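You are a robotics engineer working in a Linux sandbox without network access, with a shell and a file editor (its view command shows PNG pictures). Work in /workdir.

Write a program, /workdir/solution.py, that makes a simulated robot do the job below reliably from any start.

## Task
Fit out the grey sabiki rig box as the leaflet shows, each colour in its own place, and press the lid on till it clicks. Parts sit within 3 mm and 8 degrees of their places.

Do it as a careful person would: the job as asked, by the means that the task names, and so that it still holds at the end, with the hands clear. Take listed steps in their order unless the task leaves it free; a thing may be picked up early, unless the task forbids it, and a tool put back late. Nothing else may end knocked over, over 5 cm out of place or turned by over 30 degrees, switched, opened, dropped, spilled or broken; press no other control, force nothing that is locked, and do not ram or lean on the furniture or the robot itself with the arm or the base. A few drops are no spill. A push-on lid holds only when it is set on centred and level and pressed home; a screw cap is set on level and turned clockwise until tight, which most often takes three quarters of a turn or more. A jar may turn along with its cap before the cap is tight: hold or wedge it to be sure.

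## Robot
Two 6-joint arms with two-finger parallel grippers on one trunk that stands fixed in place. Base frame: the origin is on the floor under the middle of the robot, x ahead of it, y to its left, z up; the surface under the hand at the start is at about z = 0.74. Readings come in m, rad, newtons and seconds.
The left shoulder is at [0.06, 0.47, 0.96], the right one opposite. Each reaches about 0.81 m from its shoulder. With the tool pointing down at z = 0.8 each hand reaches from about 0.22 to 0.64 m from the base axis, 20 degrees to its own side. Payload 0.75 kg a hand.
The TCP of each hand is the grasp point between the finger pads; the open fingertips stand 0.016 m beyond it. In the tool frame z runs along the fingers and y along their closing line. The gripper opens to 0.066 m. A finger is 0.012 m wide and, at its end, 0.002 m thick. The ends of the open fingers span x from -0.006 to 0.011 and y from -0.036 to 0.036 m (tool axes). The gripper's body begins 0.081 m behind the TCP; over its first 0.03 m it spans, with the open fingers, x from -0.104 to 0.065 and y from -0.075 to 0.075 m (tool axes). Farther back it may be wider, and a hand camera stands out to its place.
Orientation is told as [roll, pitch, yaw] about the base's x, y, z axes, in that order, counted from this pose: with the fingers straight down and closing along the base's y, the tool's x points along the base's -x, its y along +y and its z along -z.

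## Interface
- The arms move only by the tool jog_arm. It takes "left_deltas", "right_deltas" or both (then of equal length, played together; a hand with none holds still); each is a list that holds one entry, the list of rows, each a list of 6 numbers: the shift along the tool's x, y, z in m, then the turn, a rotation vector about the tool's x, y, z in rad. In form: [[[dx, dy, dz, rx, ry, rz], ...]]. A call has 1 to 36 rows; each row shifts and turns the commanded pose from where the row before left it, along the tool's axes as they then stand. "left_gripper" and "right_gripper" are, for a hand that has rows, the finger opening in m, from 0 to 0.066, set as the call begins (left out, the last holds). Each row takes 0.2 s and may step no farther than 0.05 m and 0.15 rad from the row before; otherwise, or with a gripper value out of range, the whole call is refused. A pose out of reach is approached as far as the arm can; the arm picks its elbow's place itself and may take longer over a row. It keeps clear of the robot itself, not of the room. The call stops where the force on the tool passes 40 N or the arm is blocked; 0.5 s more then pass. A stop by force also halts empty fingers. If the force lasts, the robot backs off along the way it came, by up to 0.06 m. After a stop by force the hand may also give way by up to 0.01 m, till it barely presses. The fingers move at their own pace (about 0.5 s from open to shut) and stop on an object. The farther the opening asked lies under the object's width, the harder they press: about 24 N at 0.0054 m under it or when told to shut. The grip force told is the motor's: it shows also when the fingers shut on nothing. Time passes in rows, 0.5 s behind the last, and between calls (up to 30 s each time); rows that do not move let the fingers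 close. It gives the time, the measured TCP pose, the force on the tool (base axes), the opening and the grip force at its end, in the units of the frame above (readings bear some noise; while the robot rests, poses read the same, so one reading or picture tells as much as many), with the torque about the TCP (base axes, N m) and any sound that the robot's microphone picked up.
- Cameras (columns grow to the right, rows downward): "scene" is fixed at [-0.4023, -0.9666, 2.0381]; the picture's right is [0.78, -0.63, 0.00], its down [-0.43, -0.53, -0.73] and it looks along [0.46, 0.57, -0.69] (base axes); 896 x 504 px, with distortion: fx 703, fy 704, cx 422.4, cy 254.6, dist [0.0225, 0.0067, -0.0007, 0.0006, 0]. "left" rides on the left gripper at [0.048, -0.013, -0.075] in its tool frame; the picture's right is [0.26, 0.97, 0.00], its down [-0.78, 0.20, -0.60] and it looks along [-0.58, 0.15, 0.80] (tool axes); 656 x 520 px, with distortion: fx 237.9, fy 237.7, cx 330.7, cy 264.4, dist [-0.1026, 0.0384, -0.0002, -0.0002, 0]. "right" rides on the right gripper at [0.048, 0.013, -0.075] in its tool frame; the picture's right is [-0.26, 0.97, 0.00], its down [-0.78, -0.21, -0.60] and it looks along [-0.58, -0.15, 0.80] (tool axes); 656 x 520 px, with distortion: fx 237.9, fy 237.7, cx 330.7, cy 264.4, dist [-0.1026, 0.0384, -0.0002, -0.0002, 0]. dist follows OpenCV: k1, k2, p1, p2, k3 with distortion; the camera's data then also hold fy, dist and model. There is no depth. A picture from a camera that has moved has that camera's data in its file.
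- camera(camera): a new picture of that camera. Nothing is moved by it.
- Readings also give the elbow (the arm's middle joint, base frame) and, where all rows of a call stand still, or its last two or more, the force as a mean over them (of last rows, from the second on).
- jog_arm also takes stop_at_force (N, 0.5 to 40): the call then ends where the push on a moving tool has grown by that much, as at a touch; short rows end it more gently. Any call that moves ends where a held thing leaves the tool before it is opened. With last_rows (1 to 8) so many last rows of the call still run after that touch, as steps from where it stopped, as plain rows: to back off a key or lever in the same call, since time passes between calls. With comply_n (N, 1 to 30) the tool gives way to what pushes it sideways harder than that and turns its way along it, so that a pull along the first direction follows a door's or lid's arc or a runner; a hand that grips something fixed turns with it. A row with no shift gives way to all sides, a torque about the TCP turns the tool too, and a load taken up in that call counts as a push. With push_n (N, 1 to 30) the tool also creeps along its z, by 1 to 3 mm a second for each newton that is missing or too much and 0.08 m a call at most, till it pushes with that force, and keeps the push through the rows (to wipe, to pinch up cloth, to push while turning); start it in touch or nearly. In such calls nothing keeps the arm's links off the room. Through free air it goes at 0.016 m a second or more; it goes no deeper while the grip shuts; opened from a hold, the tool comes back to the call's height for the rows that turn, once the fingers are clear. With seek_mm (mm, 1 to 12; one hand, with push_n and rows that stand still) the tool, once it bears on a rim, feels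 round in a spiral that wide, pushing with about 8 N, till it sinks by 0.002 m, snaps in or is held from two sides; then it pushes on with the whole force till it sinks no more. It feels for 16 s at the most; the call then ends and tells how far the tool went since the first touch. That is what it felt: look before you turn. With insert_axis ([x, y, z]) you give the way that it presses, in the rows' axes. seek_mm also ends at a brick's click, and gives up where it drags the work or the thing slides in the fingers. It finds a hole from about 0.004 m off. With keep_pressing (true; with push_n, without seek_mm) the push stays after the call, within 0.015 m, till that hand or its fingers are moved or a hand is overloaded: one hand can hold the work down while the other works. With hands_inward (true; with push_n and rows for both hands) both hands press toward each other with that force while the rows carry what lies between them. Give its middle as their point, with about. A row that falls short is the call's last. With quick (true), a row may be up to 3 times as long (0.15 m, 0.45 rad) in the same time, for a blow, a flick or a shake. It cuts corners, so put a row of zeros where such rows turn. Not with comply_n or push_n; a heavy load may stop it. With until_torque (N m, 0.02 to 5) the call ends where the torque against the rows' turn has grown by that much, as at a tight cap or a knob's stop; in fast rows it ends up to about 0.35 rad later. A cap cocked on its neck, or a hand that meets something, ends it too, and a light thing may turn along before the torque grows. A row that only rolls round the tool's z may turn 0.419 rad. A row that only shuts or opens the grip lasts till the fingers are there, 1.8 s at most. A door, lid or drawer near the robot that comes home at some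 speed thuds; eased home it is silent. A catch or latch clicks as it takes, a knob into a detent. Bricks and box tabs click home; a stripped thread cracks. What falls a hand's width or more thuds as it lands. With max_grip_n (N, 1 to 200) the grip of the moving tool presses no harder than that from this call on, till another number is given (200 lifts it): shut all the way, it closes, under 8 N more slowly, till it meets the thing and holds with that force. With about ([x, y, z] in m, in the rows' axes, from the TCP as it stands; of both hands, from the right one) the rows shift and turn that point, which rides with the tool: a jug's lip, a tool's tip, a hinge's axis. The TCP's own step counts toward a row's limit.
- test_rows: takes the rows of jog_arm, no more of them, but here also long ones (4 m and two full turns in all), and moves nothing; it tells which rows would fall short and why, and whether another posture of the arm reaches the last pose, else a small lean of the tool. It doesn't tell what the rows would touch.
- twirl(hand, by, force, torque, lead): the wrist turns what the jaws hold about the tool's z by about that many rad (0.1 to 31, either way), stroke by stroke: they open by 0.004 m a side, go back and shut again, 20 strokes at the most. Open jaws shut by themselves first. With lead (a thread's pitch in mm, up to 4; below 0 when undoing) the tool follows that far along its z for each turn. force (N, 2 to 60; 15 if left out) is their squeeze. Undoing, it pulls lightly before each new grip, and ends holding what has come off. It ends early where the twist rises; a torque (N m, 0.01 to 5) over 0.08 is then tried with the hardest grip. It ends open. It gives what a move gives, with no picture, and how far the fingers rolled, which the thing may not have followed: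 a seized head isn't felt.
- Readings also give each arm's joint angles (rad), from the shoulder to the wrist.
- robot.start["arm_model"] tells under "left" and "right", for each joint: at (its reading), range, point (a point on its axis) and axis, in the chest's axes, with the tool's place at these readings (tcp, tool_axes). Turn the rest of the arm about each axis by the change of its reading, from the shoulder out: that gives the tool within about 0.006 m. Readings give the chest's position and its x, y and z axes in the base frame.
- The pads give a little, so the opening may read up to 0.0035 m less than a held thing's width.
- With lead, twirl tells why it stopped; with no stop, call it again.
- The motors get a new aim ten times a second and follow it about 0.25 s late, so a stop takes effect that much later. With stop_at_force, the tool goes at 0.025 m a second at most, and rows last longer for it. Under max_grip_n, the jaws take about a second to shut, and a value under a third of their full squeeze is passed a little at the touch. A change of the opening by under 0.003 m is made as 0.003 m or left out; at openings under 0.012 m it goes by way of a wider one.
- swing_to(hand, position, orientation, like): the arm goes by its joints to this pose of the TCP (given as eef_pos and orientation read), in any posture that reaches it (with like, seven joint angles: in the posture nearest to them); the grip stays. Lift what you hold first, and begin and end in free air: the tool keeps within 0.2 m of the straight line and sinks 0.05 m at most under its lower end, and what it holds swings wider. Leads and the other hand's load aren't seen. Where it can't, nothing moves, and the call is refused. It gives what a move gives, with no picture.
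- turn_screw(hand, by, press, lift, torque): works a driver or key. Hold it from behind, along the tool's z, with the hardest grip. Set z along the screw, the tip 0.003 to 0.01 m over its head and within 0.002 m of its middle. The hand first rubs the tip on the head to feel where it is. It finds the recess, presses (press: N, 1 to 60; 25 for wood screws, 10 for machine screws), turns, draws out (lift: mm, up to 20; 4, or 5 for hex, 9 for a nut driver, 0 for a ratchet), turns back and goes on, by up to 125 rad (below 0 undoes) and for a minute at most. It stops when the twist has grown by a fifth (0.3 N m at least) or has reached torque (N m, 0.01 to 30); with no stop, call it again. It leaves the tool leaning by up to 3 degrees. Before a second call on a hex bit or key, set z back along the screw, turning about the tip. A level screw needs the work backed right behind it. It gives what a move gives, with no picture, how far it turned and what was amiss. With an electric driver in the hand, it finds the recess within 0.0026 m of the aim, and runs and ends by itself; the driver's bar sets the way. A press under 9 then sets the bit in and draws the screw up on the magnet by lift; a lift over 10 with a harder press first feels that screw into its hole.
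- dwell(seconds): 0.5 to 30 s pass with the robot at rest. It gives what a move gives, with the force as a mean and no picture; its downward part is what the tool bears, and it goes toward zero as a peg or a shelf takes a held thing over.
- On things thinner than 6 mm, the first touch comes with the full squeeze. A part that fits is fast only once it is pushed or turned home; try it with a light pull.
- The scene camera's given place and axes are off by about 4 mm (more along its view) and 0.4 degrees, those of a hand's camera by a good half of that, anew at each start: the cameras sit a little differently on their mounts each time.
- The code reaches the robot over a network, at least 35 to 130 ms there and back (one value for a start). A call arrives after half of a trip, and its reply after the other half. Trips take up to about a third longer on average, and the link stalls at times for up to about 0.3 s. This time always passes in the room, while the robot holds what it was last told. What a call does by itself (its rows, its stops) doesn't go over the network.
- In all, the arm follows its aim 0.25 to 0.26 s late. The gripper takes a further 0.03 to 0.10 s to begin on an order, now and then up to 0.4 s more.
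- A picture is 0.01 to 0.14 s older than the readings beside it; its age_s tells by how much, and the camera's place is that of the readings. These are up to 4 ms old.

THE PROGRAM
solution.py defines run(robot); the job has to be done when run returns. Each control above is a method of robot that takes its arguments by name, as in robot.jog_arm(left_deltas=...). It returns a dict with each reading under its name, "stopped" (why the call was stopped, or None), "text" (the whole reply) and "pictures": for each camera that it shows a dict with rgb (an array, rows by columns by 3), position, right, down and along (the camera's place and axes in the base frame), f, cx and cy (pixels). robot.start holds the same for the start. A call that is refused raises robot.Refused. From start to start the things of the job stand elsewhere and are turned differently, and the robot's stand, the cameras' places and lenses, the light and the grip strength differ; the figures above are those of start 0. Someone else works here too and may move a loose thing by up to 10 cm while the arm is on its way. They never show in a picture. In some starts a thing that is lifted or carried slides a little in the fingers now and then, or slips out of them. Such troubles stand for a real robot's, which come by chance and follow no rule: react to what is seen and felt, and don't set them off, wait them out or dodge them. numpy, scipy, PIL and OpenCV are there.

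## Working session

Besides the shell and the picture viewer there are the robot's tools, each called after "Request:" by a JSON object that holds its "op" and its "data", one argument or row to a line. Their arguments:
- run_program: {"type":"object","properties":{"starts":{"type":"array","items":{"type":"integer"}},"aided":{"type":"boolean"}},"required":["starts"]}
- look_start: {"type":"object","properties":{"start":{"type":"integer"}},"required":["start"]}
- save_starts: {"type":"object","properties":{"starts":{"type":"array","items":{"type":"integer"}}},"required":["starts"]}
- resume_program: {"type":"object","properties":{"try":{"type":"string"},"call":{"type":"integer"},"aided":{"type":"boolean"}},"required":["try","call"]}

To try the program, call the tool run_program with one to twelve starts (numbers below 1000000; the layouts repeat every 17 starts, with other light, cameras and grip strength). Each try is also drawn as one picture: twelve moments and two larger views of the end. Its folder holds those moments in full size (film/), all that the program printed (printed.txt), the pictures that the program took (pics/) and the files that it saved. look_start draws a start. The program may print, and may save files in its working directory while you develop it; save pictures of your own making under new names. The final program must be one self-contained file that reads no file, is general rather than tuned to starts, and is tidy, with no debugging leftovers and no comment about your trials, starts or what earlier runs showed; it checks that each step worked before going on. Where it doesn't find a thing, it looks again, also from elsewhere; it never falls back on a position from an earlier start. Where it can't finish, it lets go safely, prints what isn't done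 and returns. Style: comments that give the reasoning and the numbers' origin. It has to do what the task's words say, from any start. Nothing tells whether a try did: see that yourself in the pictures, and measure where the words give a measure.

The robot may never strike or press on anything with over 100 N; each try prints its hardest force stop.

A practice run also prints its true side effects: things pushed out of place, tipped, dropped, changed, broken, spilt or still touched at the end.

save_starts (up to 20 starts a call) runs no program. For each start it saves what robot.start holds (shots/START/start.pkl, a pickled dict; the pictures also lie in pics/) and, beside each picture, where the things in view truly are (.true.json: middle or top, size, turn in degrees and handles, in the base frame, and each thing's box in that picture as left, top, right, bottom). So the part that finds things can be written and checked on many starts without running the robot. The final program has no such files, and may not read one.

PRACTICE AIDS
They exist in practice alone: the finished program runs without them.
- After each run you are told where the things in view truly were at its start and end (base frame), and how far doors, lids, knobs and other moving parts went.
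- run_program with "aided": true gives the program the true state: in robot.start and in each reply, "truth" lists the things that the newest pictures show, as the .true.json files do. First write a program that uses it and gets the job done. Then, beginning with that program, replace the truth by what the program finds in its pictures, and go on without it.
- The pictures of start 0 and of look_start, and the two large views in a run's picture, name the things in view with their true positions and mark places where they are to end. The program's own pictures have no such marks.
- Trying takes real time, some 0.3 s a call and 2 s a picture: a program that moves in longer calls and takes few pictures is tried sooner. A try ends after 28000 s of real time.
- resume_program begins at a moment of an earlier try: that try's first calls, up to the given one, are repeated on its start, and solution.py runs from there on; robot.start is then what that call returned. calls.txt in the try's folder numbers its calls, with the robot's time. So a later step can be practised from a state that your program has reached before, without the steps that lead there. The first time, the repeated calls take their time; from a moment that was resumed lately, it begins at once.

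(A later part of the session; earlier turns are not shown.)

Request:
{"op": "run_program", "data": {
  "starts": [167,171,176,177,178,179,180,181,182,183,184,185]
}}

```text
start 167: the program ran to its end; ended at 764 s after 314 calls; force stops 0; side effects: none; picture: runs/023_start167/film.png
truly, at the start (base frame, m): sinker rack middle [0.34, 0.085, 0.773], turned -90.0 degrees; thinnest pencil sinker middle [0.325, 0.24, 0.783], turned -90.0 degrees; thin pencil sinker middle [0.325, 0.32, 0.783], turned -90.0 degrees; thick pencil sinker middle [0.325, 0.2, 0.783], turned -90.0 degrees; thickest pencil sinker middle [0.325, 0.28, 0.783], turned -90.0 degrees; long divider middle [0.56, -0.24, 0.774], turned -90.0 degrees; short divider middle [0.34, -0.01, 0.775], turned -90.0 degrees; short divider middle [0.34, -0.055, 0.775], turned -90.0 degrees; green bead tube middle [0.335, -0.133, 0.781], turned 31.0 degrees; pink bead tube middle [0.384, 0.087, 0.781], turned 61.0 degrees; snap carton middle [0.341, -0.087, 0.782], turned 94.0 degrees; red rig winder middle [0.465, 0.229, 0.784], turned 0.0 degrees; orange rig winder middle [0.465, 0.331, 0.784], turned 0.0 degrees; yellow rig winder middle [0.465, 0.161, 0.784], turned 0.0 degrees; green rig winder middle [0.465, 0.297, 0.784], turned 0.0 degrees; teal rig winder middle [0.465, 0.365, 0.784], turned 0.0 degrees
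truly, at the end (base frame, m): sinker rack middle [0.448, 0.068, 0.777], turned -90.0 degrees; thinnest pencil sinker middle [0.448, 0.103, 0.792], turned -89.0 degrees; thin pencil sinker middle [0.448, 0.081, 0.792], turned -90.0 degrees; thick pencil sinker middle [0.447, 0.059, 0.792], turned -91.0 degrees; thickest pencil sinker middle [0.447, 0.037, 0.792], turned -90.0 degrees; long divider middle [0.469, 0.011, 0.778], turned -90.0 degrees; short divider middle [0.448, 0.016, 0.779], turned -90.0 degrees; short divider middle [0.448, -0.061, 0.779], turned -90.0 degrees; green bead tube middle [0.448, -0.005, 0.785], turned 45.0 degrees; pink bead tube middle [0.448, -0.039, 0.785], turned 134.0 degrees; snap carton middle [0.449, -0.08, 0.786], turned 90.0 degrees; red rig winder middle [0.498, 0.101, 0.789], turned -9.0 degrees; orange rig winder middle [0.499, 0.07, 0.789], turned 180.0 degrees; yellow rig winder middle [0.5, 0.041, 0.789], turned -180.0 degrees; green rig winder middle [0.499, 0.01, 0.789], turned -180.0 degrees; teal rig winder middle [0.499, -0.02, 0.789], turned 0.0 degrees
The box is fitted out and shut.

start 171: the program ran to its end; ended at 682 s after 292 calls; force stops 0; side effects: none; picture: runs/023_start171/film.png
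truly, at the start (base frame, m): sinker rack middle [0.34, 0.135, 0.773], turned -90.0 degrees; thinnest pencil sinker middle [0.325, 0.29, 0.783], turned -90.0 degrees; thin pencil sinker middle [0.325, 0.37, 0.783], turned -90.0 degrees; thick pencil sinker middle [0.325, 0.25, 0.783], turned -90.0 degrees; thickest pencil sinker middle [0.325, 0.33, 0.783], turned -90.0 degrees; long divider middle [0.56, -0.19, 0.774], turned -90.0 degrees; short divider middle [0.34, 0.04, 0.775], turned -90.0 degrees; short divider middle [0.34, -0.005, 0.775], turned -90.0 degrees; green bead tube middle [0.318, -0.162, 0.781], turned -38.0 degrees; pink bead tube middle [0.372, -0.164, 0.781], turned -87.0 degrees; snap carton middle [0.567, -0.044, 0.782], turned -113.0 degrees; red rig winder middle [0.465, 0.279, 0.784], turned 0.0 degrees; orange rig winder middle [0.465, 0.381, 0.784], turned 0.0 degrees; yellow rig winder middle [0.465, 0.211, 0.784], turned 0.0 degrees; green rig winder middle [0.465, 0.347, 0.784], turned 0.0 degrees; teal rig winder middle [0.465, 0.415, 0.784], turned 0.0 degrees
truly, at the end (base frame, m): sinker rack middle [0.448, 0.119, 0.777], turned -90.0 degrees; thinnest pencil sinker middle [0.448, 0.153, 0.792], turned -89.0 degrees; thin pencil sinker middle [0.448, 0.131, 0.792], turned -91.0 degrees; thick pencil sinker middle [0.448, 0.109, 0.792], turned -90.0 degrees; thickest pencil sinker middle [0.448, 0.087, 0.792], turned -90.0 degrees; long divider middle [0.469, 0.061, 0.778], turned -90.0 degrees; short divider middle [0.448, 0.066, 0.779], turned -90.0 degrees; short divider middle [0.448, -0.01, 0.779], turned -90.0 degrees; green bead tube middle [0.448, 0.045, 0.785], turned 172.0 degrees; pink bead tube middle [0.449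, 0.012, 0.785], turned 155.0 degrees; snap carton middle [0.448, -0.03, 0.786], turned -90.0 degrees; red rig winder middle [0.499, 0.151, 0.789], turned -180.0 degrees; orange rig winder middle [0.498, 0.121, 0.789], turned -180.0 degrees; yellow rig winder middle [0.499, 0.09, 0.789], turned -179.0 degrees; green rig winder middle [0.498, 0.061, 0.789], turned -179.0 degrees; teal rig winder middle [0.501, 0.031, 0.789], turned 0.0 degrees
The box is fitted out and shut.

start 176: the program ran to its end; ended at 791 s after 329 calls; force stops 0; side effects: none; picture: runs/023_start176/film.png
truly, at the start (base frame, m): sinker rack middle [0.351, 0.075, 0.773], turned -95.0 degrees; thinnest pencil sinker middle [0.325, 0.24, 0.783], turned -90.0 degrees; thin pencil sinker middle [0.325, 0.32, 0.783], turned -90.0 degrees; thick pencil sinker middle [0.325, 0.2, 0.783], turned -90.0 degrees; thickest pencil sinker middle [0.325, 0.28, 0.783], turned -90.0 degrees; long divider middle [0.56, -0.24, 0.774], turned -90.0 degrees; short divider middle [0.34, -0.01, 0.775], turned -90.0 degrees; short divider middle [0.34, -0.055, 0.775], turned -90.0 degrees; green bead tube middle [0.606, -0.225, 0.763], turned 88.0 degrees; pink bead tube middle [0.358, -0.081, 0.781], turned 178.0 degrees; snap carton middle [0.368, -0.203, 0.782], turned -64.0 degrees; red rig winder middle [0.465, 0.229, 0.784], turned 0.0 degrees; orange rig winder middle [0.465, 0.331, 0.784], turned 0.0 degrees; yellow rig winder middle [0.465, 0.161, 0.784], turned 0.0 degrees; green rig winder middle [0.465, 0.297, 0.784], turned 0.0 degrees; teal rig winder middle [0.465, 0.365, 0.784], turned 0.0 degrees
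truly, at the end (base frame, m): sinker rack middle [0.447, 0.069, 0.777], turned -90.0 degrees; thinnest pencil sinker middle [0.447, 0.104, 0.792], turned -92.0 degrees; thin pencil sinker middle [0.447, 0.082, 0.792], turned -91.0 degrees; thick pencil sinker middle [0.447, 0.06, 0.792], turned -91.0 degrees; thickest pencil sinker middle [0.447, 0.038, 0.792], turned -91.0 degrees; long divider middle [0.468, 0.011, 0.778], turned -90.0 degrees; short divider middle [0.447, 0.017, 0.779], turned -90.0 degrees; short divider middle [0.447, -0.06, 0.779], turned -90.0 degrees; green bead tube middle [0.447, -0.005, 0.785], turned 116.0 degrees; pink bead tube middle [0.447, -0.038, 0.785], turned -172.0 degrees; snap carton middle [0.447, -0.079, 0.786], turned 90.0 degrees; red rig winder middle [0.497, 0.101, 0.789], turned 0.0 degrees; orange rig winder middle [0.498, 0.071, 0.788], turned -2.0 degrees; yellow rig winder middle [0.499, 0.041, 0.789], turned 180.0 degrees; green rig winder middle [0.499, 0.011, 0.789], turned -180.0 degrees; teal rig winder middle [0.499, -0.019, 0.789], turned 0.0 degrees
The box is fitted out and shut.

start 177: the program ran to its end; ended at 807 s after 323 calls; force stops 0; side effects: none; picture: runs/023_start177/film.png
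truly, at the start (base frame, m): sinker rack middle [0.388, 0.02, 0.773], turned 92.0 degrees; thinnest pencil sinker middle [0.325, 0.24, 0.783], turned -90.0 degrees; thin pencil sinker middle [0.325, 0.32, 0.783], turned -90.0 degrees; thick pencil sinker middle [0.325, 0.2, 0.783], turned -90.0 degrees; thickest pencil sinker middle [0.325, 0.28, 0.783], turned -90.0 degrees; long divider middle [0.56, -0.24, 0.774], turned -90.0 degrees; short divider middle [0.34, -0.01, 0.775], turned -90.0 degrees; short divider middle [0.34, -0.055, 0.775], turned -90.0 degrees; green bead tube middle [0.317, -0.097, 0.781], turned -87.0 degrees; pink bead tube middle [0.357, -0.115, 0.781], turned -143.0 degrees; snap carton middle [0.351, -0.248, 0.782], turned -155.0 degrees; red rig winder middle [0.465, 0.229, 0.784], turned 0.0 degrees; orange rig winder middle [0.465, 0.331, 0.784], turned 0.0 degrees; yellow rig winder middle [0.465, 0.161, 0.784], turned 0.0 degrees; green rig winder middle [0.465, 0.297, 0.784], turned 0.0 degrees; teal rig winder middle [0.465, 0.365, 0.784], turned 0.0 degrees
truly, at the end (base frame, m): sinker rack middle [0.448, 0.069, 0.777], turned -90.0 degrees; thinnest pencil sinker middle [0.448, 0.104, 0.792], turned -91.0 degrees; thin pencil sinker middle [0.448, 0.082, 0.792], turned -93.0 degrees; thick pencil sinker middle [0.448, 0.06, 0.792], turned -91.0 degrees; thickest pencil sinker middle [0.448, 0.037, 0.792], turned -90.0 degrees; long divider middle [0.469, 0.011, 0.778], turned -90.0 degrees; short divider middle [0.448, 0.016, 0.779], turned -90.0 degrees; short divider middle [0.448, -0.06, 0.779], turned -90.0 degrees; green bead tube middle [0.448, -0.005, 0.785], turned 107.0 degrees; pink bead tube middle [0.449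, -0.038, 0.785], turned -128.0 degrees; snap carton middle [0.448, -0.079, 0.786], turned -90.0 degrees; red rig winder middle [0.498, 0.101, 0.789], turned 180.0 degrees; orange rig winder middle [0.498, 0.071, 0.789], turned -180.0 degrees; yellow rig winder middle [0.499, 0.041, 0.789], turned -180.0 degrees; green rig winder middle [0.498, 0.011, 0.789], turned 180.0 degrees; teal rig winder middle [0.501, -0.019, 0.789], turned 1.0 degrees
The box is fitted out and shut.

start 178: the program ran to its end; ended at 683 s after 289 calls; force stops 0; side effects: none; picture: runs/023_start178/film.png
truly, at the start (base frame, m): sinker rack middle [0.34, 0.135, 0.773], turned -90.0 degrees; thinnest pencil sinker middle [0.325, 0.29, 0.783], turned -90.0 degrees; thin pencil sinker middle [0.325, 0.37, 0.783], turned -90.0 degrees; thick pencil sinker middle [0.325, 0.25, 0.783], turned -90.0 degrees; thickest pencil sinker middle [0.325, 0.33, 0.783], turned -90.0 degrees; long divider middle [0.56, -0.19, 0.774], turned -90.0 degrees; short divider middle [0.34, 0.04, 0.775], turned -90.0 degrees; short divider middle [0.34, -0.005, 0.775], turned -90.0 degrees; green bead tube middle [0.324, -0.128, 0.781], turned 10.0 degrees; pink bead tube middle [0.564, 0.101, 0.781], turned 34.0 degrees; snap carton middle [0.331, -0.083, 0.782], turned -105.0 degrees; red rig winder middle [0.465, 0.279, 0.784], turned 0.0 degrees; orange rig winder middle [0.465, 0.381, 0.784], turned 0.0 degrees; yellow rig winder middle [0.465, 0.211, 0.784], turned 0.0 degrees; green rig winder middle [0.465, 0.347, 0.784], turned 0.0 degrees; teal rig winder middle [0.465, 0.415, 0.784], turned 0.0 degrees
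truly, at the end (base frame, m): sinker rack middle [0.448, 0.118, 0.777], turned -90.0 degrees; thinnest pencil sinker middle [0.447, 0.153, 0.792], turned -91.0 degrees; thin pencil sinker middle [0.447, 0.131, 0.792], turned -89.0 degrees; thick pencil sinker middle [0.447, 0.109, 0.792], turned -89.0 degrees; thickest pencil sinker middle [0.447, 0.087, 0.792], turned -90.0 degrees; long divider middle [0.469, 0.061, 0.778], turned -90.0 degrees; short divider middle [0.448, 0.066, 0.779], turned -90.0 degrees; short divider middle [0.448, -0.011, 0.779], turned -90.0 degrees; green bead tube middle [0.449, 0.044, 0.785], turned -51.0 degrees; pink bead tube middle [0.449, 0.011, 0.785], turned 6.0 degrees; snap carton middle [0.448, -0.03, 0.786], turned 90.0 degrees; red rig winder middle [0.499, 0.15, 0.789], turned -178.0 degrees; orange rig winder middle [0.498, 0.121, 0.789], turned -179.0 degrees; yellow rig winder middle [0.5, 0.09, 0.789], turned -179.0 degrees; green rig winder middle [0.498, 0.061, 0.789], turned -179.0 degrees; teal rig winder middle [0.5, 0.03, 0.789], turned -180.0 degrees
The box is fitted out and shut.

start 179: the program ran to its end; ended at 924 s after 382 calls; force stops 0; side effects: none; picture: runs/023_start179/film.png
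truly, at the start (base frame, m): sinker rack middle [0.38, 0.062, 0.773], turned -78.0 degrees; thinnest pencil sinker middle [0.325, 0.24, 0.783], turned -90.0 degrees; thin pencil sinker middle [0.325, 0.32, 0.783], turned -90.0 degrees; thick pencil sinker middle [0.325, 0.2, 0.783], turned -90.0 degrees; thickest pencil sinker middle [0.325, 0.28, 0.783], turned -90.0 degrees; long divider middle [0.56, -0.24, 0.774], turned -90.0 degrees; short divider middle [0.34, -0.01, 0.775], turned -90.0 degrees; short divider middle [0.34, -0.055, 0.775], turned -90.0 degrees; green bead tube middle [0.35, -0.153, 0.781], turned 69.0 degrees; pink bead tube middle [0.376, -0.22, 0.781], turned 177.0 degrees; snap carton middle [0.385, -0.03, 0.782], turned -2.0 degrees; red rig winder middle [0.465, 0.229, 0.784], turned 0.0 degrees; orange rig winder middle [0.465, 0.331, 0.784], turned 0.0 degrees; yellow rig winder middle [0.465, 0.161, 0.784], turned 0.0 degrees; green rig winder middle [0.465, 0.297, 0.784], turned 0.0 degrees; teal rig winder middle [0.465, 0.365, 0.784], turned 0.0 degrees
truly, at the end (base frame, m): sinker rack middle [0.448, 0.069, 0.777], turned -90.0 degrees; thinnest pencil sinker middle [0.448, 0.104, 0.792], turned -93.0 degrees; thin pencil sinker middle [0.448, 0.082, 0.792], turned -95.0 degrees; thick pencil sinker middle [0.448, 0.059, 0.792], turned -88.0 degrees; thickest pencil sinker middle [0.448, 0.037, 0.792], turned -90.0 degrees; long divider middle [0.469, 0.011, 0.778], turned -90.0 degrees; short divider middle [0.448, 0.017, 0.779], turned -90.0 degrees; short divider middle [0.449, -0.059, 0.779], turned -90.0 degrees; green bead tube middle [0.448, -0.005, 0.785], turned -83.0 degrees; pink bead tube middle [0.448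, -0.038, 0.785], turned -163.0 degrees; snap carton middle [0.448, -0.078, 0.786], turned -90.0 degrees; red rig winder middle [0.498, 0.101, 0.789], turned 0.0 degrees; orange rig winder middle [0.5, 0.071, 0.789], turned -179.0 degrees; yellow rig winder middle [0.499, 0.041, 0.789], turned 0.0 degrees; green rig winder middle [0.5, 0.011, 0.789], turned -179.0 degrees; teal rig winder middle [0.499, -0.019, 0.789], turned 0.0 degrees
The box is fitted out and shut.

start 180: the program ran to its end; ended at 672 s after 282 calls; force stops 0; side effects: none; picture: runs/023_start180/film.png
truly, at the start (base frame, m): sinker rack middle [0.322, 0.134, 0.773], turned 46.0 degrees; thinnest pencil sinker middle [0.325, 0.29, 0.783], turned -90.0 degrees; thin pencil sinker middle [0.325, 0.37, 0.783], turned -90.0 degrees; thick pencil sinker middle [0.325, 0.25, 0.783], turned -90.0 degrees; thickest pencil sinker middle [0.325, 0.33, 0.783], turned -90.0 degrees; long divider middle [0.56, -0.19, 0.774], turned -90.0 degrees; short divider middle [0.34, 0.04, 0.775], turned -90.0 degrees; short divider middle [0.34, -0.005, 0.775], turned -90.0 degrees; green bead tube middle [0.602, -0.208, 0.763], turned 2.0 degrees; pink bead tube middle [0.395, 0.009, 0.781], turned 104.0 degrees; snap carton middle [0.343, -0.116, 0.782], turned 159.0 degrees; red rig winder middle [0.465, 0.279, 0.784], turned 0.0 degrees; orange rig winder middle [0.465, 0.381, 0.784], turned 0.0 degrees; yellow rig winder middle [0.465, 0.211, 0.784], turned 0.0 degrees; green rig winder middle [0.465, 0.347, 0.784], turned 0.0 degrees; teal rig winder middle [0.465, 0.415, 0.784], turned 0.0 degrees
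truly, at the end (base frame, m): sinker rack middle [0.448, 0.118, 0.777], turned -90.0 degrees; thinnest pencil sinker middle [0.448, 0.153, 0.792], turned -88.0 degrees; thin pencil sinker middle [0.448, 0.131, 0.792], turned -88.0 degrees; thick pencil sinker middle [0.447, 0.109, 0.792], turned -91.0 degrees; thickest pencil sinker middle [0.448, 0.087, 0.792], turned -90.0 degrees; long divider middle [0.468, 0.061, 0.778], turned -90.0 degrees; short divider middle [0.448, 0.066, 0.779], turned -90.0 degrees; short divider middle [0.448, -0.01, 0.779], turned -90.0 degrees; green bead tube middle [0.448, 0.045, 0.785], turned -11.0 degrees; pink bead tube middle [0.449, 0.011, 0.785], turned 104.0 degrees; snap carton middle [0.448, -0.03, 0.786], turned 90.0 degrees; red rig winder middle [0.5, 0.15, 0.789], turned 180.0 degrees; orange rig winder middle [0.497, 0.12, 0.788], turned -1.0 degrees; yellow rig winder middle [0.499, 0.09, 0.789], turned 180.0 degrees; green rig winder middle [0.499, 0.06, 0.788], turned -1.0 degrees; teal rig winder middle [0.499, 0.03, 0.789], turned -180.0 degrees
The box is fitted out and shut.

start 181: the program ran to its end; ended at 736 s after 307 calls; force stops 0; side effects: none; picture: runs/023_start181/film.png
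truly, at the start (base frame, m): sinker rack middle [0.319, 0.053, 0.773], turned 6.0 degrees; thinnest pencil sinker middle [0.325, 0.24, 0.783], turned -90.0 degrees; thin pencil sinker middle [0.325, 0.32, 0.783], turned -90.0 degrees; thick pencil sinker middle [0.325, 0.2, 0.783], turned -90.0 degrees; thickest pencil sinker middle [0.325, 0.28, 0.783], turned -90.0 degrees; long divider middle [0.56, -0.24, 0.774], turned -90.0 degrees; short divider middle [0.34, -0.01, 0.775], turned -90.0 degrees; short divider middle [0.34, -0.055, 0.775], turned -90.0 degrees; green bead tube middle [0.335, -0.19, 0.781], turned -90.0 degrees; pink bead tube middle [0.352, -0.087, 0.781], turned -23.0 degrees; snap carton middle [0.352, -0.253, 0.782], turned -58.0 degrees; red rig winder middle [0.465, 0.229, 0.784], turned 0.0 degrees; orange rig winder middle [0.465, 0.331, 0.784], turned 0.0 degrees; yellow rig winder middle [0.465, 0.161, 0.784], turned 0.0 degrees; green rig winder middle [0.465, 0.297, 0.784], turned 0.0 degrees; teal rig winder middle [0.465, 0.365, 0.784], turned 0.0 degrees
truly, at the end (base frame, m): sinker rack middle [0.448, 0.068, 0.777], turned -90.0 degrees; thinnest pencil sinker middle [0.448, 0.103, 0.792], turned -90.0 degrees; thin pencil sinker middle [0.448, 0.081, 0.792], turned -90.0 degrees; thick pencil sinker middle [0.448, 0.059, 0.792], turned -90.0 degrees; thickest pencil sinker middle [0.447, 0.037, 0.792], turned -90.0 degrees; long divider middle [0.468, 0.011, 0.778], turned -90.0 degrees; short divider middle [0.448, 0.016, 0.779], turned -90.0 degrees; short divider middle [0.448, -0.06, 0.779], turned -90.0 degrees; green bead tube middle [0.448, -0.006, 0.785], turned 107.0 degrees; pink bead tube middle [0.448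, -0.039, 0.785], turned -9.0 degrees; snap carton middle [0.447, -0.08, 0.786], turned -90.0 degrees; red rig winder middle [0.498, 0.1, 0.789], turned -180.0 degrees; orange rig winder middle [0.499, 0.07, 0.788], turned -1.0 degrees; yellow rig winder middle [0.497, 0.04, 0.789], turned 0.0 degrees; green rig winder middle [0.5, 0.01, 0.789], turned -180.0 degrees; teal rig winder middle [0.499, -0.02, 0.788], turned 0.0 degrees
The box is fitted out and shut.

start 182: the program ran to its end; ended at 838 s after 341 calls; force stops 0; side effects: none; picture: runs/023_start182/film.png
truly, at the start (base frame, m): sinker rack middle [0.381, 0.059, 0.773], turned -68.0 degrees; thinnest pencil sinker middle [0.325, 0.24, 0.783], turned -90.0 degrees; thin pencil sinker middle [0.325, 0.32, 0.783], turned -90.0 degrees; thick pencil sinker middle [0.325, 0.2, 0.783], turned -90.0 degrees; thickest pencil sinker middle [0.325, 0.28, 0.783], turned -90.0 degrees; long divider middle [0.56, -0.24, 0.774], turned -90.0 degrees; short divider middle [0.34, -0.01, 0.775], turned -90.0 degrees; short divider middle [0.34, -0.055, 0.775], turned -90.0 degrees; green bead tube middle [0.353, -0.224, 0.781], turned 72.0 degrees; pink bead tube middle [0.372, -0.124, 0.781], turned -136.0 degrees; snap carton middle [0.567, -0.047, 0.782], turned -13.0 degrees; red rig winder middle [0.465, 0.229, 0.784], turned 0.0 degrees; orange rig winder middle [0.465, 0.331, 0.784], turned 0.0 degrees; yellow rig winder middle [0.465, 0.161, 0.784], turned 0.0 degrees; green rig winder middle [0.465, 0.297, 0.784], turned 0.0 degrees; teal rig winder middle [0.465, 0.365, 0.784], turned 0.0 degrees
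truly, at the end (base frame, m): sinker rack middle [0.447, 0.069, 0.777], turned -90.0 degrees; thinnest pencil sinker middle [0.447, 0.104, 0.792], turned -93.0 degrees; thin pencil sinker middle [0.447, 0.082, 0.792], turned -90.0 degrees; thick pencil sinker middle [0.447, 0.06, 0.792], turned -87.0 degrees; thickest pencil sinker middle [0.447, 0.038, 0.792], turned -88.0 degrees; long divider middle [0.468, 0.011, 0.778], turned -90.0 degrees; short divider middle [0.447, 0.016, 0.779], turned -90.0 degrees; short divider middle [0.447, -0.06, 0.779], turned -90.0 degrees; green bead tube middle [0.448, -0.005, 0.785], turned -77.0 degrees; pink bead tube middle [0.447, -0.038, 0.785], turned -121.0 degrees; snap carton middle [0.448, -0.079, 0.786], turned 90.0 degrees; red rig winder middle [0.499, 0.101, 0.789], turned -174.0 degrees; orange rig winder middle [0.499, 0.071, 0.789], turned 180.0 degrees; yellow rig winder middle [0.5, 0.041, 0.789], turned -3.0 degrees; green rig winder middle [0.499, 0.011, 0.789], turned -2.0 degrees; teal rig winder middle [0.5, -0.018, 0.789], turned 0.0 degrees
The box is fitted out and shut.

start 183: the program ran to its end; ended at 827 s after 339 calls; force stops 0; side effects: none; picture: runs/023_start183/film.png
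truly, at the start (base frame, m): sinker rack middle [0.34, 0.085, 0.773], turned -90.0 degrees; thinnest pencil sinker middle [0.325, 0.24, 0.783], turned -90.0 degrees; thin pencil sinker middle [0.325, 0.32, 0.783], turned -90.0 degrees; thick pencil sinker middle [0.325, 0.2, 0.783], turned -90.0 degrees; thickest pencil sinker middle [0.325, 0.28, 0.783], turned -90.0 degrees; long divider middle [0.56, -0.24, 0.774], turned -90.0 degrees; short divider middle [0.34, -0.01, 0.775], turned -90.0 degrees; short divider middle [0.34, -0.055, 0.775], turned -90.0 degrees; green bead tube middle [0.364, -0.159, 0.781], turned 25.0 degrees; pink bead tube middle [0.388, 0.063, 0.781], turned -5.0 degrees; snap carton middle [0.365, -0.268, 0.782], turned 59.0 degrees; red rig winder middle [0.465, 0.229, 0.784], turned 0.0 degrees; orange rig winder middle [0.465, 0.331, 0.784], turned 0.0 degrees; yellow rig winder middle [0.465, 0.161, 0.784], turned 0.0 degrees; green rig winder middle [0.465, 0.297, 0.784], turned 0.0 degrees; teal rig winder middle [0.465, 0.365, 0.784], turned 0.0 degrees
truly, at the end (base frame, m): sinker rack middle [0.448, 0.069, 0.777], turned -90.0 degrees; thinnest pencil sinker middle [0.448, 0.103, 0.792], turned -89.0 degrees; thin pencil sinker middle [0.448, 0.081, 0.792], turned -92.0 degrees; thick pencil sinker middle [0.448, 0.059, 0.792], turned -89.0 degrees; thickest pencil sinker middle [0.448, 0.038, 0.792], turned -91.0 degrees; long divider middle [0.469, 0.011, 0.778], turned -90.0 degrees; short divider middle [0.448, 0.016, 0.779], turned -90.0 degrees; short divider middle [0.449, -0.06, 0.779], turned -90.0 degrees; green bead tube middle [0.448, -0.005, 0.785], turned -107.0 degrees; pink bead tube middle [0.449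, -0.038, 0.785], turned 52.0 degrees; snap carton middle [0.449, -0.079, 0.786], turned 90.0 degrees; red rig winder middle [0.499, 0.101, 0.789], turned -1.0 degrees; orange rig winder middle [0.497, 0.071, 0.788], turned -1.0 degrees; yellow rig winder middle [0.5, 0.041, 0.789], turned -1.0 degrees; green rig winder middle [0.5, 0.011, 0.789], turned 0.0 degrees; teal rig winder middle [0.501, -0.019, 0.788], turned 0.0 degrees
The box is fitted out and shut.

start 184: the program ran to its end; ended at 799 s after 325 calls; force stops 0; side effects: none; picture: runs/023_start184/film.png
truly, at the start (base frame, m): sinker rack middle [0.34, 0.085, 0.773], turned -90.0 degrees; thinnest pencil sinker middle [0.325, 0.24, 0.783], turned -90.0 degrees; thin pencil sinker middle [0.325, 0.32, 0.783], turned -90.0 degrees; thick pencil sinker middle [0.325, 0.2, 0.783], turned -90.0 degrees; thickest pencil sinker middle [0.325, 0.28, 0.783], turned -90.0 degrees; long divider middle [0.56, -0.24, 0.774], turned -90.0 degrees; short divider middle [0.34, -0.01, 0.775], turned -90.0 degrees; short divider middle [0.34, -0.055, 0.775], turned -90.0 degrees; green bead tube middle [0.335, -0.133, 0.781], turned 31.0 degrees; pink bead tube middle [0.384, 0.087, 0.781], turned 61.0 degrees; snap carton middle [0.341, -0.087, 0.782], turned 94.0 degrees; red rig winder middle [0.465, 0.229, 0.784], turned 0.0 degrees; orange rig winder middle [0.465, 0.331, 0.784], turned 0.0 degrees; yellow rig winder middle [0.465, 0.161, 0.784], turned 0.0 degrees; green rig winder middle [0.465, 0.297, 0.784], turned 0.0 degrees; teal rig winder middle [0.465, 0.365, 0.784], turned 0.0 degrees
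truly, at the end (base frame, m): sinker rack middle [0.448, 0.069, 0.777], turned -90.0 degrees; thinnest pencil sinker middle [0.447, 0.104, 0.792], turned -91.0 degrees; thin pencil sinker middle [0.447, 0.082, 0.792], turned -91.0 degrees; thick pencil sinker middle [0.447, 0.06, 0.792], turned -87.0 degrees; thickest pencil sinker middle [0.447, 0.037, 0.792], turned -90.0 degrees; long divider middle [0.468, 0.011, 0.778], turned -90.0 degrees; short divider middle [0.448, 0.017, 0.779], turned -90.0 degrees; short divider middle [0.448, -0.06, 0.779], turned -90.0 degrees; green bead tube middle [0.448, -0.004, 0.785], turned -121.0 degrees; pink bead tube middle [0.448, -0.038, 0.785], turned 118.0 degrees; snap carton middle [0.448, -0.079, 0.786], turned 91.0 degrees; red rig winder middle [0.497, 0.101, 0.789], turned 0.0 degrees; orange rig winder middle [0.498, 0.071, 0.789], turned -180.0 degrees; yellow rig winder middle [0.499, 0.041, 0.789], turned -180.0 degrees; green rig winder middle [0.499, 0.011, 0.789], turned -180.0 degrees; teal rig winder middle [0.499, -0.018, 0.789], turned 0.0 degrees
The box is fitted out and shut.

start 185: the program ran to its end; ended at 742 s after 309 calls; force stops 0; side effects: none; picture: runs/023_start185/film.png
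truly, at the start (base frame, m): sinker rack middle [0.39, 0.135, 0.773], turned -90.0 degrees; thinnest pencil sinker middle [0.375, 0.29, 0.783], turned -90.0 degrees; thin pencil sinker middle [0.375, 0.37, 0.783], turned -90.0 degrees; thick pencil sinker middle [0.375, 0.25, 0.783], turned -90.0 degrees; thickest pencil sinker middle [0.375, 0.33, 0.783], turned -90.0 degrees; long divider middle [0.61, -0.19, 0.774], turned -90.0 degrees; short divider middle [0.39, 0.04, 0.775], turned -90.0 degrees; short divider middle [0.39, -0.005, 0.775], turned -90.0 degrees; green bead tube middle [0.419, -0.093, 0.781], turned -19.0 degrees; pink bead tube middle [0.447, 0.073, 0.781], turned 91.0 degrees; snap carton middle [0.418, -0.145, 0.782], turned -167.0 degrees; red rig winder middle [0.515, 0.279, 0.784], turned 0.0 degrees; orange rig winder middle [0.515, 0.381, 0.784], turned 0.0 degrees; yellow rig winder middle [0.515, 0.211, 0.784], turned 0.0 degrees; green rig winder middle [0.515, 0.347, 0.784], turned 0.0 degrees; teal rig winder middle [0.515, 0.415, 0.784], turned 0.0 degrees
truly, at the end (base frame, m): sinker rack middle [0.497, 0.119, 0.777], turned -90.0 degrees; thinnest pencil sinker middle [0.497, 0.154, 0.792], turned -109.0 degrees; thin pencil sinker middle [0.497, 0.132, 0.792], turned -92.0 degrees; thick pencil sinker middle [0.497, 0.11, 0.792], turned -89.0 degrees; thickest pencil sinker middle [0.497, 0.088, 0.792], turned -90.0 degrees; long divider middle [0.518, 0.061, 0.778], turned -90.0 degrees; short divider middle [0.497, 0.066, 0.779], turned -90.0 degrees; short divider middle [0.498, -0.01, 0.779], turned -90.0 degrees; green bead tube middle [0.498, 0.045, 0.785], turned -34.0 degrees; pink bead tube middle [0.498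, 0.012, 0.785], turned 179.0 degrees; snap carton middle [0.497, -0.029, 0.786], turned 91.0 degrees; red rig winder middle [0.548, 0.151, 0.788], turned -1.0 degrees; orange rig winder middle [0.548, 0.121, 0.789], turned -180.0 degrees; yellow rig winder middle [0.548, 0.091, 0.789], turned -179.0 degrees; green rig winder middle [0.549, 0.061, 0.789], turned -179.0 degrees; teal rig winder middle [0.549, 0.031, 0.789], turned 0.0 degrees
10 mm sinker: it slipped out of the fingers
The box is fitted out and shut.
```

```bash
cd /workdir && cp -r src tmp/src_023 && cat dev/sum.py | head -30; python3 dev/sum.py 023 | cut -c1-220; grep -h "recheck" runs/023_*/log.txt | cut -c1-110
```

```text
# sum.py run: per start and part: failed go-ins, picks, calls
import sys,glob,re,collections
for d in sorted(glob.glob(f'/workdir/runs/{sys.argv[1]}_start*')):
    F=collections.Counter();N=collections.Counter();S=collections.Counter()
    for l in open(d+'/log.txt'):
        m=re.search(r'GO_IN (.*) False',l)
        if m:F[m[1]]+=1
        m=re.search(r'GO_IN (.*) True',l)
        if m:N[m[1]]+=1
        m=re.search(r'confirm (.*?) \d\.\d\d/.* S\d',l)
        if m:S[m[1]]+=1
    sh=lambda k:k.replace(' winder','W').replace(' mm sinker','S').replace(' bead tube','T').replace(' divider','D').replace('sinker ','').replace('snap ','')
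    print(d.split('start')[-1],'F:',' '.join(f'{sh(k)}×{v}' for k,v in F.items()),'| re:',' '.join(f'{sh(k)}×{v-1-(k=="short divider")}' for k,v in N.items() if v>1+(k=='short divider')),'| st:',' '.join(map(sh,S)))
167 F:  | re: purpleW×1 | st: greenT
171 F:  | re:  | st: yellowW
176 F: longD×1 | re: purpleW×1 | st: shortD greenT
177 F: longD×1 | re: purpleW×1 blueW×1 | st: 
178 F:  | re:  | st: 
179 F: longD×4 | re: purpleW×1 blueW×1 | st: 
180 F:  | re:  | st: 
181 F:  | re: purpleW×1 | st: 
182 F:  | re: carton×1 purpleW×1 blueW×1 | st: greenT
183 F:  | re: purpleW×1 blueW×1 | st: 12S shortD
184 F:  | re: purpleW×1 | st: 10S
185 F: longD×2 | re:  | st: 
 122  280.7    recheck short divider S0.87 S0.88 S0.87 S0.88
 116  269.0    recheck long divider S0.90 S0.90 S0.85 S0.93
```

```bash
cd /workdir && cat dev/lg.sh; grep -n "long divider" runs/023_start179/log.txt | cut -c1-150 | head -20
```

```text
#!/bin/bash
# lg.sh run start from to [pattern]
awk -v a=$3 -v b=$4 '$1+0>=a && $1+0<=b && $1 ~ /^[0-9]+$/' /workdir/runs/$1_start$2/log.txt | grep -E "${5:-.}" | cut -c1-230 | sed -E 's/  */ /g; s/np\.(int|float)64//g; s/^ ?([0-9]+) [0-9.]+ /\1 /; s/-0\.0/0/g; s/\b0\.0\b/0/g; s/\[ /[/g'
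177:  94  219.9  pick long divider ('right', 582, 3.0, 0)
183:  97  231.7    see long divider True 0.85/290 moved (0.0 -0.3 -0.1 | -0.0 -0.3 0.0) at [  80.  -250.3   15.9] (2, 0.15)
187: 100  236.4    see long divider True 0.89/145 moved (-0.5 -0.0 -0.0 | -0.0 0.1 -0.0) at [  79.5 -250.3   15.9] (2, 0.15)
209: 111  259.9   GO_IN long divider False height 0 final
229: 122  282.0   GO_IN long divider False height 0 final
246: 131  302.2   GO_IN long divider False height 0 final
266: 142  324.2   GO_IN long divider False height 0 final
282: 150  342.2   GO_IN long divider True height 0 final
286: 153  346.0    confirm long divider 0.91/465 0.92/278 0.87/281 0.83/277 0.89/423 moved (-1.9 0.4 0.0 | 0.0 6.1 -0.0) (2, 0.15)
287: 153  346.0 == FIT long divider True (-1.9 0.4 0.0 | 0.0 6.1 -0.0)
```

View /workdir/runs/023_start179/film.png

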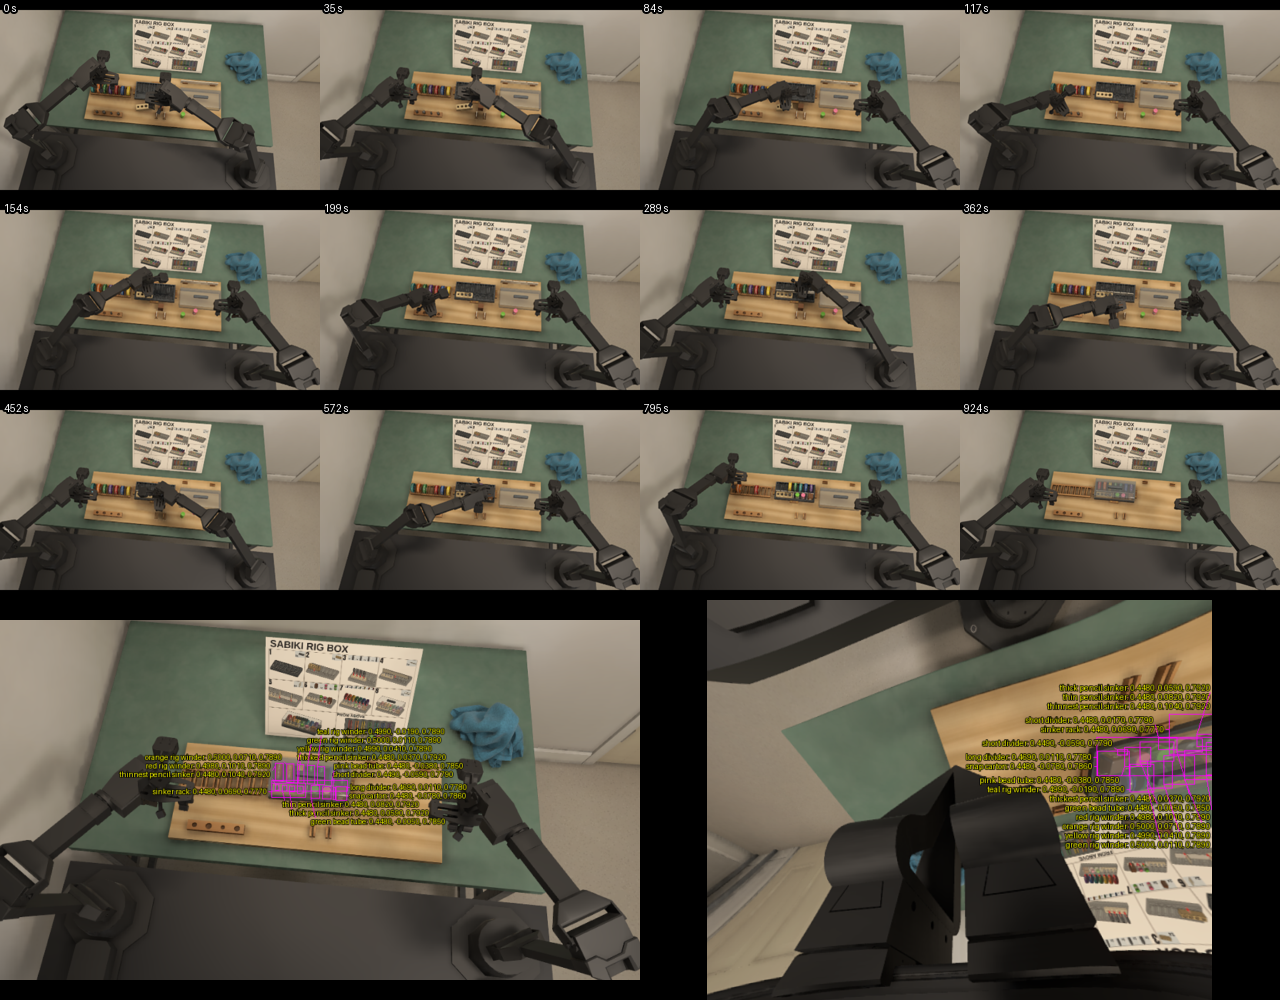

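```bash
cd /workdir && dev/lg.sh 023 179 102 153 "load|passes|lined|GO_IN|look" | cut -c1-170
```

```text
102 look r score 0.68 news (0.1 -0.5 -0.4 | 0.1 0.2 -0.1) off (-0.7 -0.1 -2.7 | 0.2 0.3 0.4)
102 load 0.17 0.92/168 from grip (-0.1 -0.1 0.2 | 0 -0.1 0.2) at [-12. -1. 58.1]
104 look r score 0.63 news (1.3 -0.8 0.6 | 0.1 0 -0.2) off (1.3 -0.4 0.9 | -0.1 0 -0.3)
104 load 0.17 0.92/168 from grip (-0.1 0.1 0.2 | -0.5 -0.1 -0.2) at [-9.4 -1.3 48.9]
106 look r score 0.65 news (-0.1 -0.6 -0.8 | 0 0.2 -0.1) off (0 -0.3 -0.2 | 0.2 -0.1 -0.1)
106 load 0.17 0.91/168 from grip (-0.1 -0.1 0.2 | -0.2 -0.1 0.1) at [-11.1 -1.2 47.8]
106 lined up part off (-0.1 -1.2 27.8 | -2.6 0.3 -0.2)
107 passes (0 -0.9 20.5 | -2.8 0 0) True part off (0.1 -1.4 18.5 | -2.8 0.2 -0.1)
108 passes (0 2.2 17.5 | -2.8 0 0) True part off (0.1 0.4 17.9 | -3.1 0 0.2)
109 passes (0 2.2 10.0 | -2.8 0 0) True part off (2.7 0.4 13.1 | -2.7 -0.1 0.7)
110 passes (0 0.5 2.0 | 0 0 0) False part off (3.2 1.5 13.2 | -0.3 0.8 0.9)
111 GO_IN long divider False height 0 final
113 look r score 0.67 news (0.1 0.2 0.4 | 0 0 0) off (-0.6 -1.2 -2.8 | -0.2 0.4 0.1)
113 load 0.08 0.90/168 from grip (-0.1 0 0.3 | -0.3 -0.2 0.5) at [-11.7 -2.2 45.1]
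115 look r score 0.67 news (0.3 -0.3 -0.4 | 0 0.1 -0.1) off (-0.2 -1.2 -0.1 | -0.2 0.4 0)
115 load 0.08 0.90/168 from grip (-0.1 0 0.3 | -0.3 -0.1 0.5) at [-11.4 -2.2 47.8]
115 lined up part off (-0.4 -2.2 27.8 | -2.9 0.4 0)
116 passes (0 -0.9 20.5 | -2.8 0 0) True part off (0 -0.6 18.5 | -3.0 0.1 -0.3)
117 passes (0 2.2 17.5 | -2.8 0 0) True part off (2.2 0.8 19.2 | -2.9 -0.2 -0.1)
118 passes (0 2.2 10.0 | -2.8 0 0) True part off (2.4 0.4 10.7 | -2.8 -0.1 0)
119 passes (0 0.5 2.0 | 0 0 0) True part off (2.7 0.6 9.0 | -0.4 0.8 0.3)
121 passes (0 0 -0.5 | 0 0 0) False part off (3.6 1.6 10.3 | 0.7 -0.3 0.1)
122 GO_IN long divider False height 0 final
124 look r score 0.67 news (0.2 -0.3 -0.5 | 0 0 0) off (-0.3 0.5 0.8 | 0.1 -0.2 0.3)
124 load 0.08 0.91/168 from grip (-0.1 -0.1 0.3 | -0.4 -0.1 0.4) at [-11.3 -0.3 48.9]
124 lined up part off (-0.3 -0.3 28.9 | -2.6 -0.3 0.3)
125 passes (0 -0.9 20.5 | -2.8 0 0) True part off (0.3 -2.0 17.1 | -2.8 0.1 -0.2)
126 passes (0 2.2 17.5 | -2.8 0 0) True part off (2.5 1.0 17.9 | -2.9 -0.5 0.3)
127 passes (0 2.2 10.0 | -2.8 0 0) True part off (2.0 0.5 9.7 | -2.8 0 -0.1)
128 passes (0 0.5 2.0 | 0 0 0) True part off (2.6 1.0 8.7 | -0.6 0.8 0.3)
130 passes (0 0 -0.5 | 0 0 0) False part off (2.9 1.6 9.0 | 0.5 0.2 0)
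131 GO_IN long divider False height 0 final
133 look r score 0.65 news (-0.4 -0.2 0.6 | 0 -0.1 0) off (1.3 0.3 1.5 | 0.3 -0.3 0)
133 load 0.08 0.88/167 from grip (-0.1 -0.1 0.3 | -0.3 -0.2 0.5) at [-9.6 -0.5 49.5]
135 look r score 0.67 news (-0.9 0.4 0.1 | 0 0 0.1) off (0.5 0.9 0.3 | 0.1 -0.2 0)
135 load 0.08 0.88/167 from grip (-0.1 -0.2 0.3 | -0.3 -0.2 0.7) at [-10.5 0. 48.3]
135 lined up part off (0.5 0 28.3 | -2.7 -0.1 -0.1)
136 passes (1.3 -0.9 20.5 | -2.8 0 0) True part off (1.0 -2.7 16.9 | -3.0 0.3 -0.2)
137 passes (1.3 2.2 17.5 | -2.8 0 0) True part off (0.9 1.9 17.8 | -3.1 -0.1 0.1)
138 passes (1.3 2.2 10.0 | -2.8 0 0) True part off (1.7 0.6 10.6 | -3.0 0.2 -0.2)
139 passes (1.3 0.5 2.0 | 0 0 0) True part off (2.9 1.6 9.1 | -0.4 1.0 0.3)
141 passes (1.3 0 -0.5 | 0 0 0) False part off (2.6 2.2 8.9 | 0.4 0.3 0.2)
142 GO_IN long divider False height 0 final
144 look r score 0.67 news (-0.2 0.2 0.2 | 0 -0.1 0) off (-0.4 -1.0 -0.5 | -0.1 -0.2 0)
144 load 0.08 0.89/167 from grip (-0.1 -0.2 0.2 | -0.3 -0.2 0.6) at [-11.3 -1.9 47.5]
144 lined up part off (-0.3 -1.9 27.5 | -2.9 -0.3 0)
145 passes (-1.3 -0.9 20.5 | -2.8 0 0) True part off (-1.0 -2.4 16.7 | -3.0 0.2 0)
146 passes (-1.3 2.2 17.5 | -2.8 0 0) True part off (0.2 1.9 18.9 | -2.9 -0.1 -0.2)
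147 passes (-1.3 2.2 10.0 | -2.8 0 0) True part off (1.3 0.9 10.5 | -2.7 0.1 -0.3)
148 passes (-1.3 0.5 2.0 | 0 0 0) True part off (1.9 1.8 8.5 | -0.3 0.8 0.5)
150 passes (-1.3 0 -0.5 | 0 0 0) True part off (0.3 0.2 -1.3 | -0.2 1.1 -0.2)
150 GO_IN long divider True height 0 final
153 look r score 0.62 news (0.1 -0.1 -0.5 | 0 0.1 0) off (0.4 0.9 4.7 | 0.4 -0.3 0.3)
```

```bash
cd /workdir && for r in 016 017 018 019 020 022; do python3 dev/sum.py $r 2>/dev/null | grep -v "F:  |" | cut -d'|' -f1 | tr '\n' ';'; echo; done; ls runs | cut -c1-3 | uniq -c | tr '\n' ' '
```

```text
111 F: 16S×1 shortD×17 ;112 F: 12S×1 longD×1 ;113 F: 16S×1 10S×1 shortD×1 ;114 F: rack×1 shortD×7 carton×2 lid×25 ;115 F: longD×4 ;119 F: rack×1 ;120 F: 12S×1 ;122 F: 12S×1 longD×1 ;123 F: 16S×1 ;133 F: 16S×2 longD×1 ;134 F: 14S×1 shortD×17 ;135 F: 14S×1 ;
141 F: longD×1 ;143 F: 10S×1 ;144 F: lid×1 ;152 F: longD×1 greenT×1 ;
5 F: carton×1 pinkT×1 ;
1 F: 16S×1 ;
153 F: tealW×1 ;154 F: longD×2 ;157 F: 14S×1 lid×1 ;161 F: longD×1 ;
167 F: longD×7 ;170 F: carton×1 ;171 F: 10S×1 ;172 F: longD×2 ;175 F: carton×1 ;
      1 002       1 003       4 004       2 005       2 006       1 007       1 008      12 009       4 010       2 011      12 012      12 013       1 014       5 015      12 016      12 017       6 018      10 019      12 020      10 021      12 022      12 023 
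```

```bash
cd /workdir && for s in 022:167 022:172 020:154 023:185 023:176 023:177 020:161 017:141 017:152; do r=${s%:*}; n=${s#*:}; echo "== $s"; awk '/pick long divider/{f=1} /FIT long divider/{f=0} f' runs/${r}_start$n/log.txt | grep -E "passes.*False|GO_IN|lined|pick|confirm" | sed -E 's/  */ /g; s/^ ?([0-9]+) [0-9.]+ /\1 /; s/-0\.0/0/g; s/\b0\.0\b/0/g; s/ height 0 final//' | grep -v "GO_IN long divider False" | cut -c1-120; done
```

```text
== 022:167
93 pick long divider ('right', 580, 3.0, 0)
105 lined up part off (-0.2 -1.7 25.5 | -2.8 0.2 -0.3)
107 passes (0 2.2 17.5 | -2.8 0 0) False part off (3.7 4.2 25.7 | -2.3 -0.7 -0.1)
112 lined up part off (0.6 -0.3 27.5 | -2.7 0.1 0)
117 passes (0 0 -0.5 | 0 0 0) False part off (2.3 5.3 10.2 | -0.6 1.1 0.2)
122 lined up part off (0.2 -0.4 27.2 | -3.0 0.2 0.1)
128 passes (0 0 -0.5 | 0 0 0) False part off (3.1 3.4 9.3 | -0.1 0.6 0.2)
131 lined up part off (-0.5 0.1 26.5 | -2.9 -0.1 0.1)
137 passes (1.3 0 -0.5 | 0 0 0) False part off (2.6 4.1 8.8 | 0 0.7 0.1)
142 lined up part off (-1.7 -2.7 25.1 | -3.4 0.7 0.2)
148 passes (-1.3 0 -0.5 | 0 0 0) False part off (1.9 5.0 11.0 | 0.3 0.4 -0.2)
153 lined up part off (0.1 0.6 29.8 | -2.6 0.3 0.1)
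157 passes (0 1.8 2.0 | 0 0 0) False part off (2.0 7.7 11.7 | -0.4 1.0 0.2)
162 lined up part off (-0.2 -1.3 27.3 | -3.0 0 -0.1)
167 passes (0 -1.3 -0.5 | 0 0 0) False part off (2.1 3.4 9.8 | -0.1 0.9 0)
174 GO_IN long divider True height 0 relay
176 pick long divider ('right', 582, 3.0, 0)
187 lined up part off (0.7 -0.7 27.4 | -2.8 -0.2 0.1)
193 GO_IN long divider True
196 confirm long divider 0.96/278 0.95/271 0.88/273 0.83/269 0.96/280 moved (-0.4 0.4 0 | 0 -0.6 -0.2) (2, 0.15)
== 022:172
194 pick long divider ('right', 582, 3.0, 0)
206 lined up part off (-0.5 -0.3 29.0 | -2.7 0.1 0.1)
212 passes (0 0 -0.5 | 0 0 0) False part off (2.6 2.1 9.0 | 0.5 0.1 0.3)
215 lined up part off (-0.1 -0.2 29.3 | -2.7 0.4 -0.6)
217 passes (0 2.2 17.5 | -2.8 0 0) False part off (3.8 -1.0 20.4 | -2.9 -0.3 0.1)
222 lined up part off (-0.9 -0.8 29.2 | -2.5 -0.1 -0.1)
228 GO_IN long divider True
231 confirm long divider 0.92/461 0.93/276 0.87/280 0.83/276 0.92/421 moved (-2.0 0.5 0 | 0 6.9 0) (2, 0.15)
== 020:154
84 pick long divider ('right', 584, 3.0, 0)
94 lined up part off (0.6 -1.8 26.7 | -2.8 -0.1 0)
98 passes (0 0.5 2.0 | 0 0 0) False part off (3.6 1.8 10.2 | -0.4 0.6 0.7)
103 lined up part off (-0.4 -0.5 30.0 | -2.5 -0.4 0.1)
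105 passes (0 2.2 17.5 | -2.8 0 0) False part off (3.1 -1.6 17.7 | -3.3 -0.3 0.3)
110 lined up part off (1.5 -1.9 29.1 | -2.7 -0.3 -0.2)
115 GO_IN long divider True
118 confirm long divider 0.94/292 0.90/292 0.86/292 0.76/292 0.94/292 moved (0.1 0.1 0 | 0 -0.6 0.2) (2, 0.15)
== 023:185
99 pick long divider ('right', 200, 3.0, 0)
111 lined up part off (-0.8 -2.0 27.8 | -2.9 0 -0.1)
115 passes (0 2.2 10.0 | -2.8 0 0) False part off (2.5 2.0 14.8 | -2.7 -0.2 0.4)
120 lined up part off (-0.6 -0.9 21.9 | -3.2 0.6 -0.3)
122 passes (0 2.2 17.5 | -2.8 0 0) False part off (4.9 -1.4 20.2 | -2.9 -0.2 -0.3)
127 lined up part off (2.1 -0.5 27.8 | -2.8 -0.2 0)
132 GO_IN long divider True
135 confirm long divider 0.97/218 0.96/211 0.90/208 0.84/201 0.97/219 moved (0 0.3 0 | 0 -0.5 0) (2, 0.15)
== 023:176
81 pick long divider ('right', 580, 3.0, 0)
91 lined up part off (0.2 -1.8 28.7 | -2.8 0.1 -0.3)
93 passes (0 2.2 17.5 | -2.8 0 0) False part off (4.3 2.3 19.7 | -2.5 -0.4 -0.2)
96 lined up part off (-0.6 -1.7 29.4 | -2.6 0 0.3)
102 GO_IN long divider True
105 confirm long divider 0.94/410 0.94/252 0.87/257 0.81/254 0.95/260 moved (-1.7 0.3 0 | 0 5.7 0) (2, 0.15)
== 023:177
80 pick long divider ('right', 582, 3.0, 0)
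90 lined up part off (-0.7 -1.8 27.0 | -2.8 0 -0.1)
93 passes (0 2.2 10.0 | -2.8 0 0) False part off (3.8 0.4 13.6 | -2.6 -0.4 0.2)
96 lined up part off (-0.2 -0.6 28.3 | -2.7 -0.1 0)
101 GO_IN long divider True
104 confirm long divider 0.93/457 0.93/441 0.83/279 0.76/275 0.95/361 moved (0 0.5 -0.1 | 0 0.7 0.2) (2, 0.15)
== 020:161
103 pick long divider ('right', 488, 3.0, 0)
115 lined up part off (0.2 1.1 27.8 | -2.5 -0.3 -0.2)
117 passes (0 2.2 17.5 | -2.8 0 0) False part off (4.1 -2.8 17.2 | -3.3 -0.1 -0.1)
120 lined up part off (0.7 -0.1 27.7 | -2.8 -0.2 0.2)
126 GO_IN long divider True
129 confirm long divider 0.93/280 0.92/272 0.86/271 0.80/266 0.93/281 moved (0 0.7 0 | 0 -0.2 0.2) (2, 0.15)
== 017:141
85 pick long divider ('right', 582, 3.0)
95 lined up part off (0.6 -0.9 26.3 | -2.9 -0.1 -0.1)
101 passes (0 0 -0.5 | 0 0 0) False part off (5.6 -2.2 12.9 | 0.7 -0.4 -0.3)
106 lined up part off (-0.8 -1.1 27.9 | -2.9 0 -0.1)
111 GO_IN long divider True
114 confirm long divider 0.93/276 0.92/271 0.85/272 0.79/268 0.93/278 moved (0 0.2 0 | 0 -0.3 0.1) (2, 0.15)
== 017:152
84 pick long divider ('right', 580, 3.0)
96 lined up part off (-1.8 -3.4 23.6 | -3.2 0.8 0.3)
102 passes (0 0 -0.5 | 0 0 0) False part off (3.7 3.8 10.6 | 1.0 0.2 0.1)
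107 lined up part off (0.9 0.3 29.6 | -2.4 -0.3 0.1)
112 GO_IN long divider True
115 confirm long divider 0.92/416 0.92/411 0.90/402 0.79/403 0.95/343 moved (0 0.3 0 | -0.1 0.5 0.2) (2, 0.15)
```

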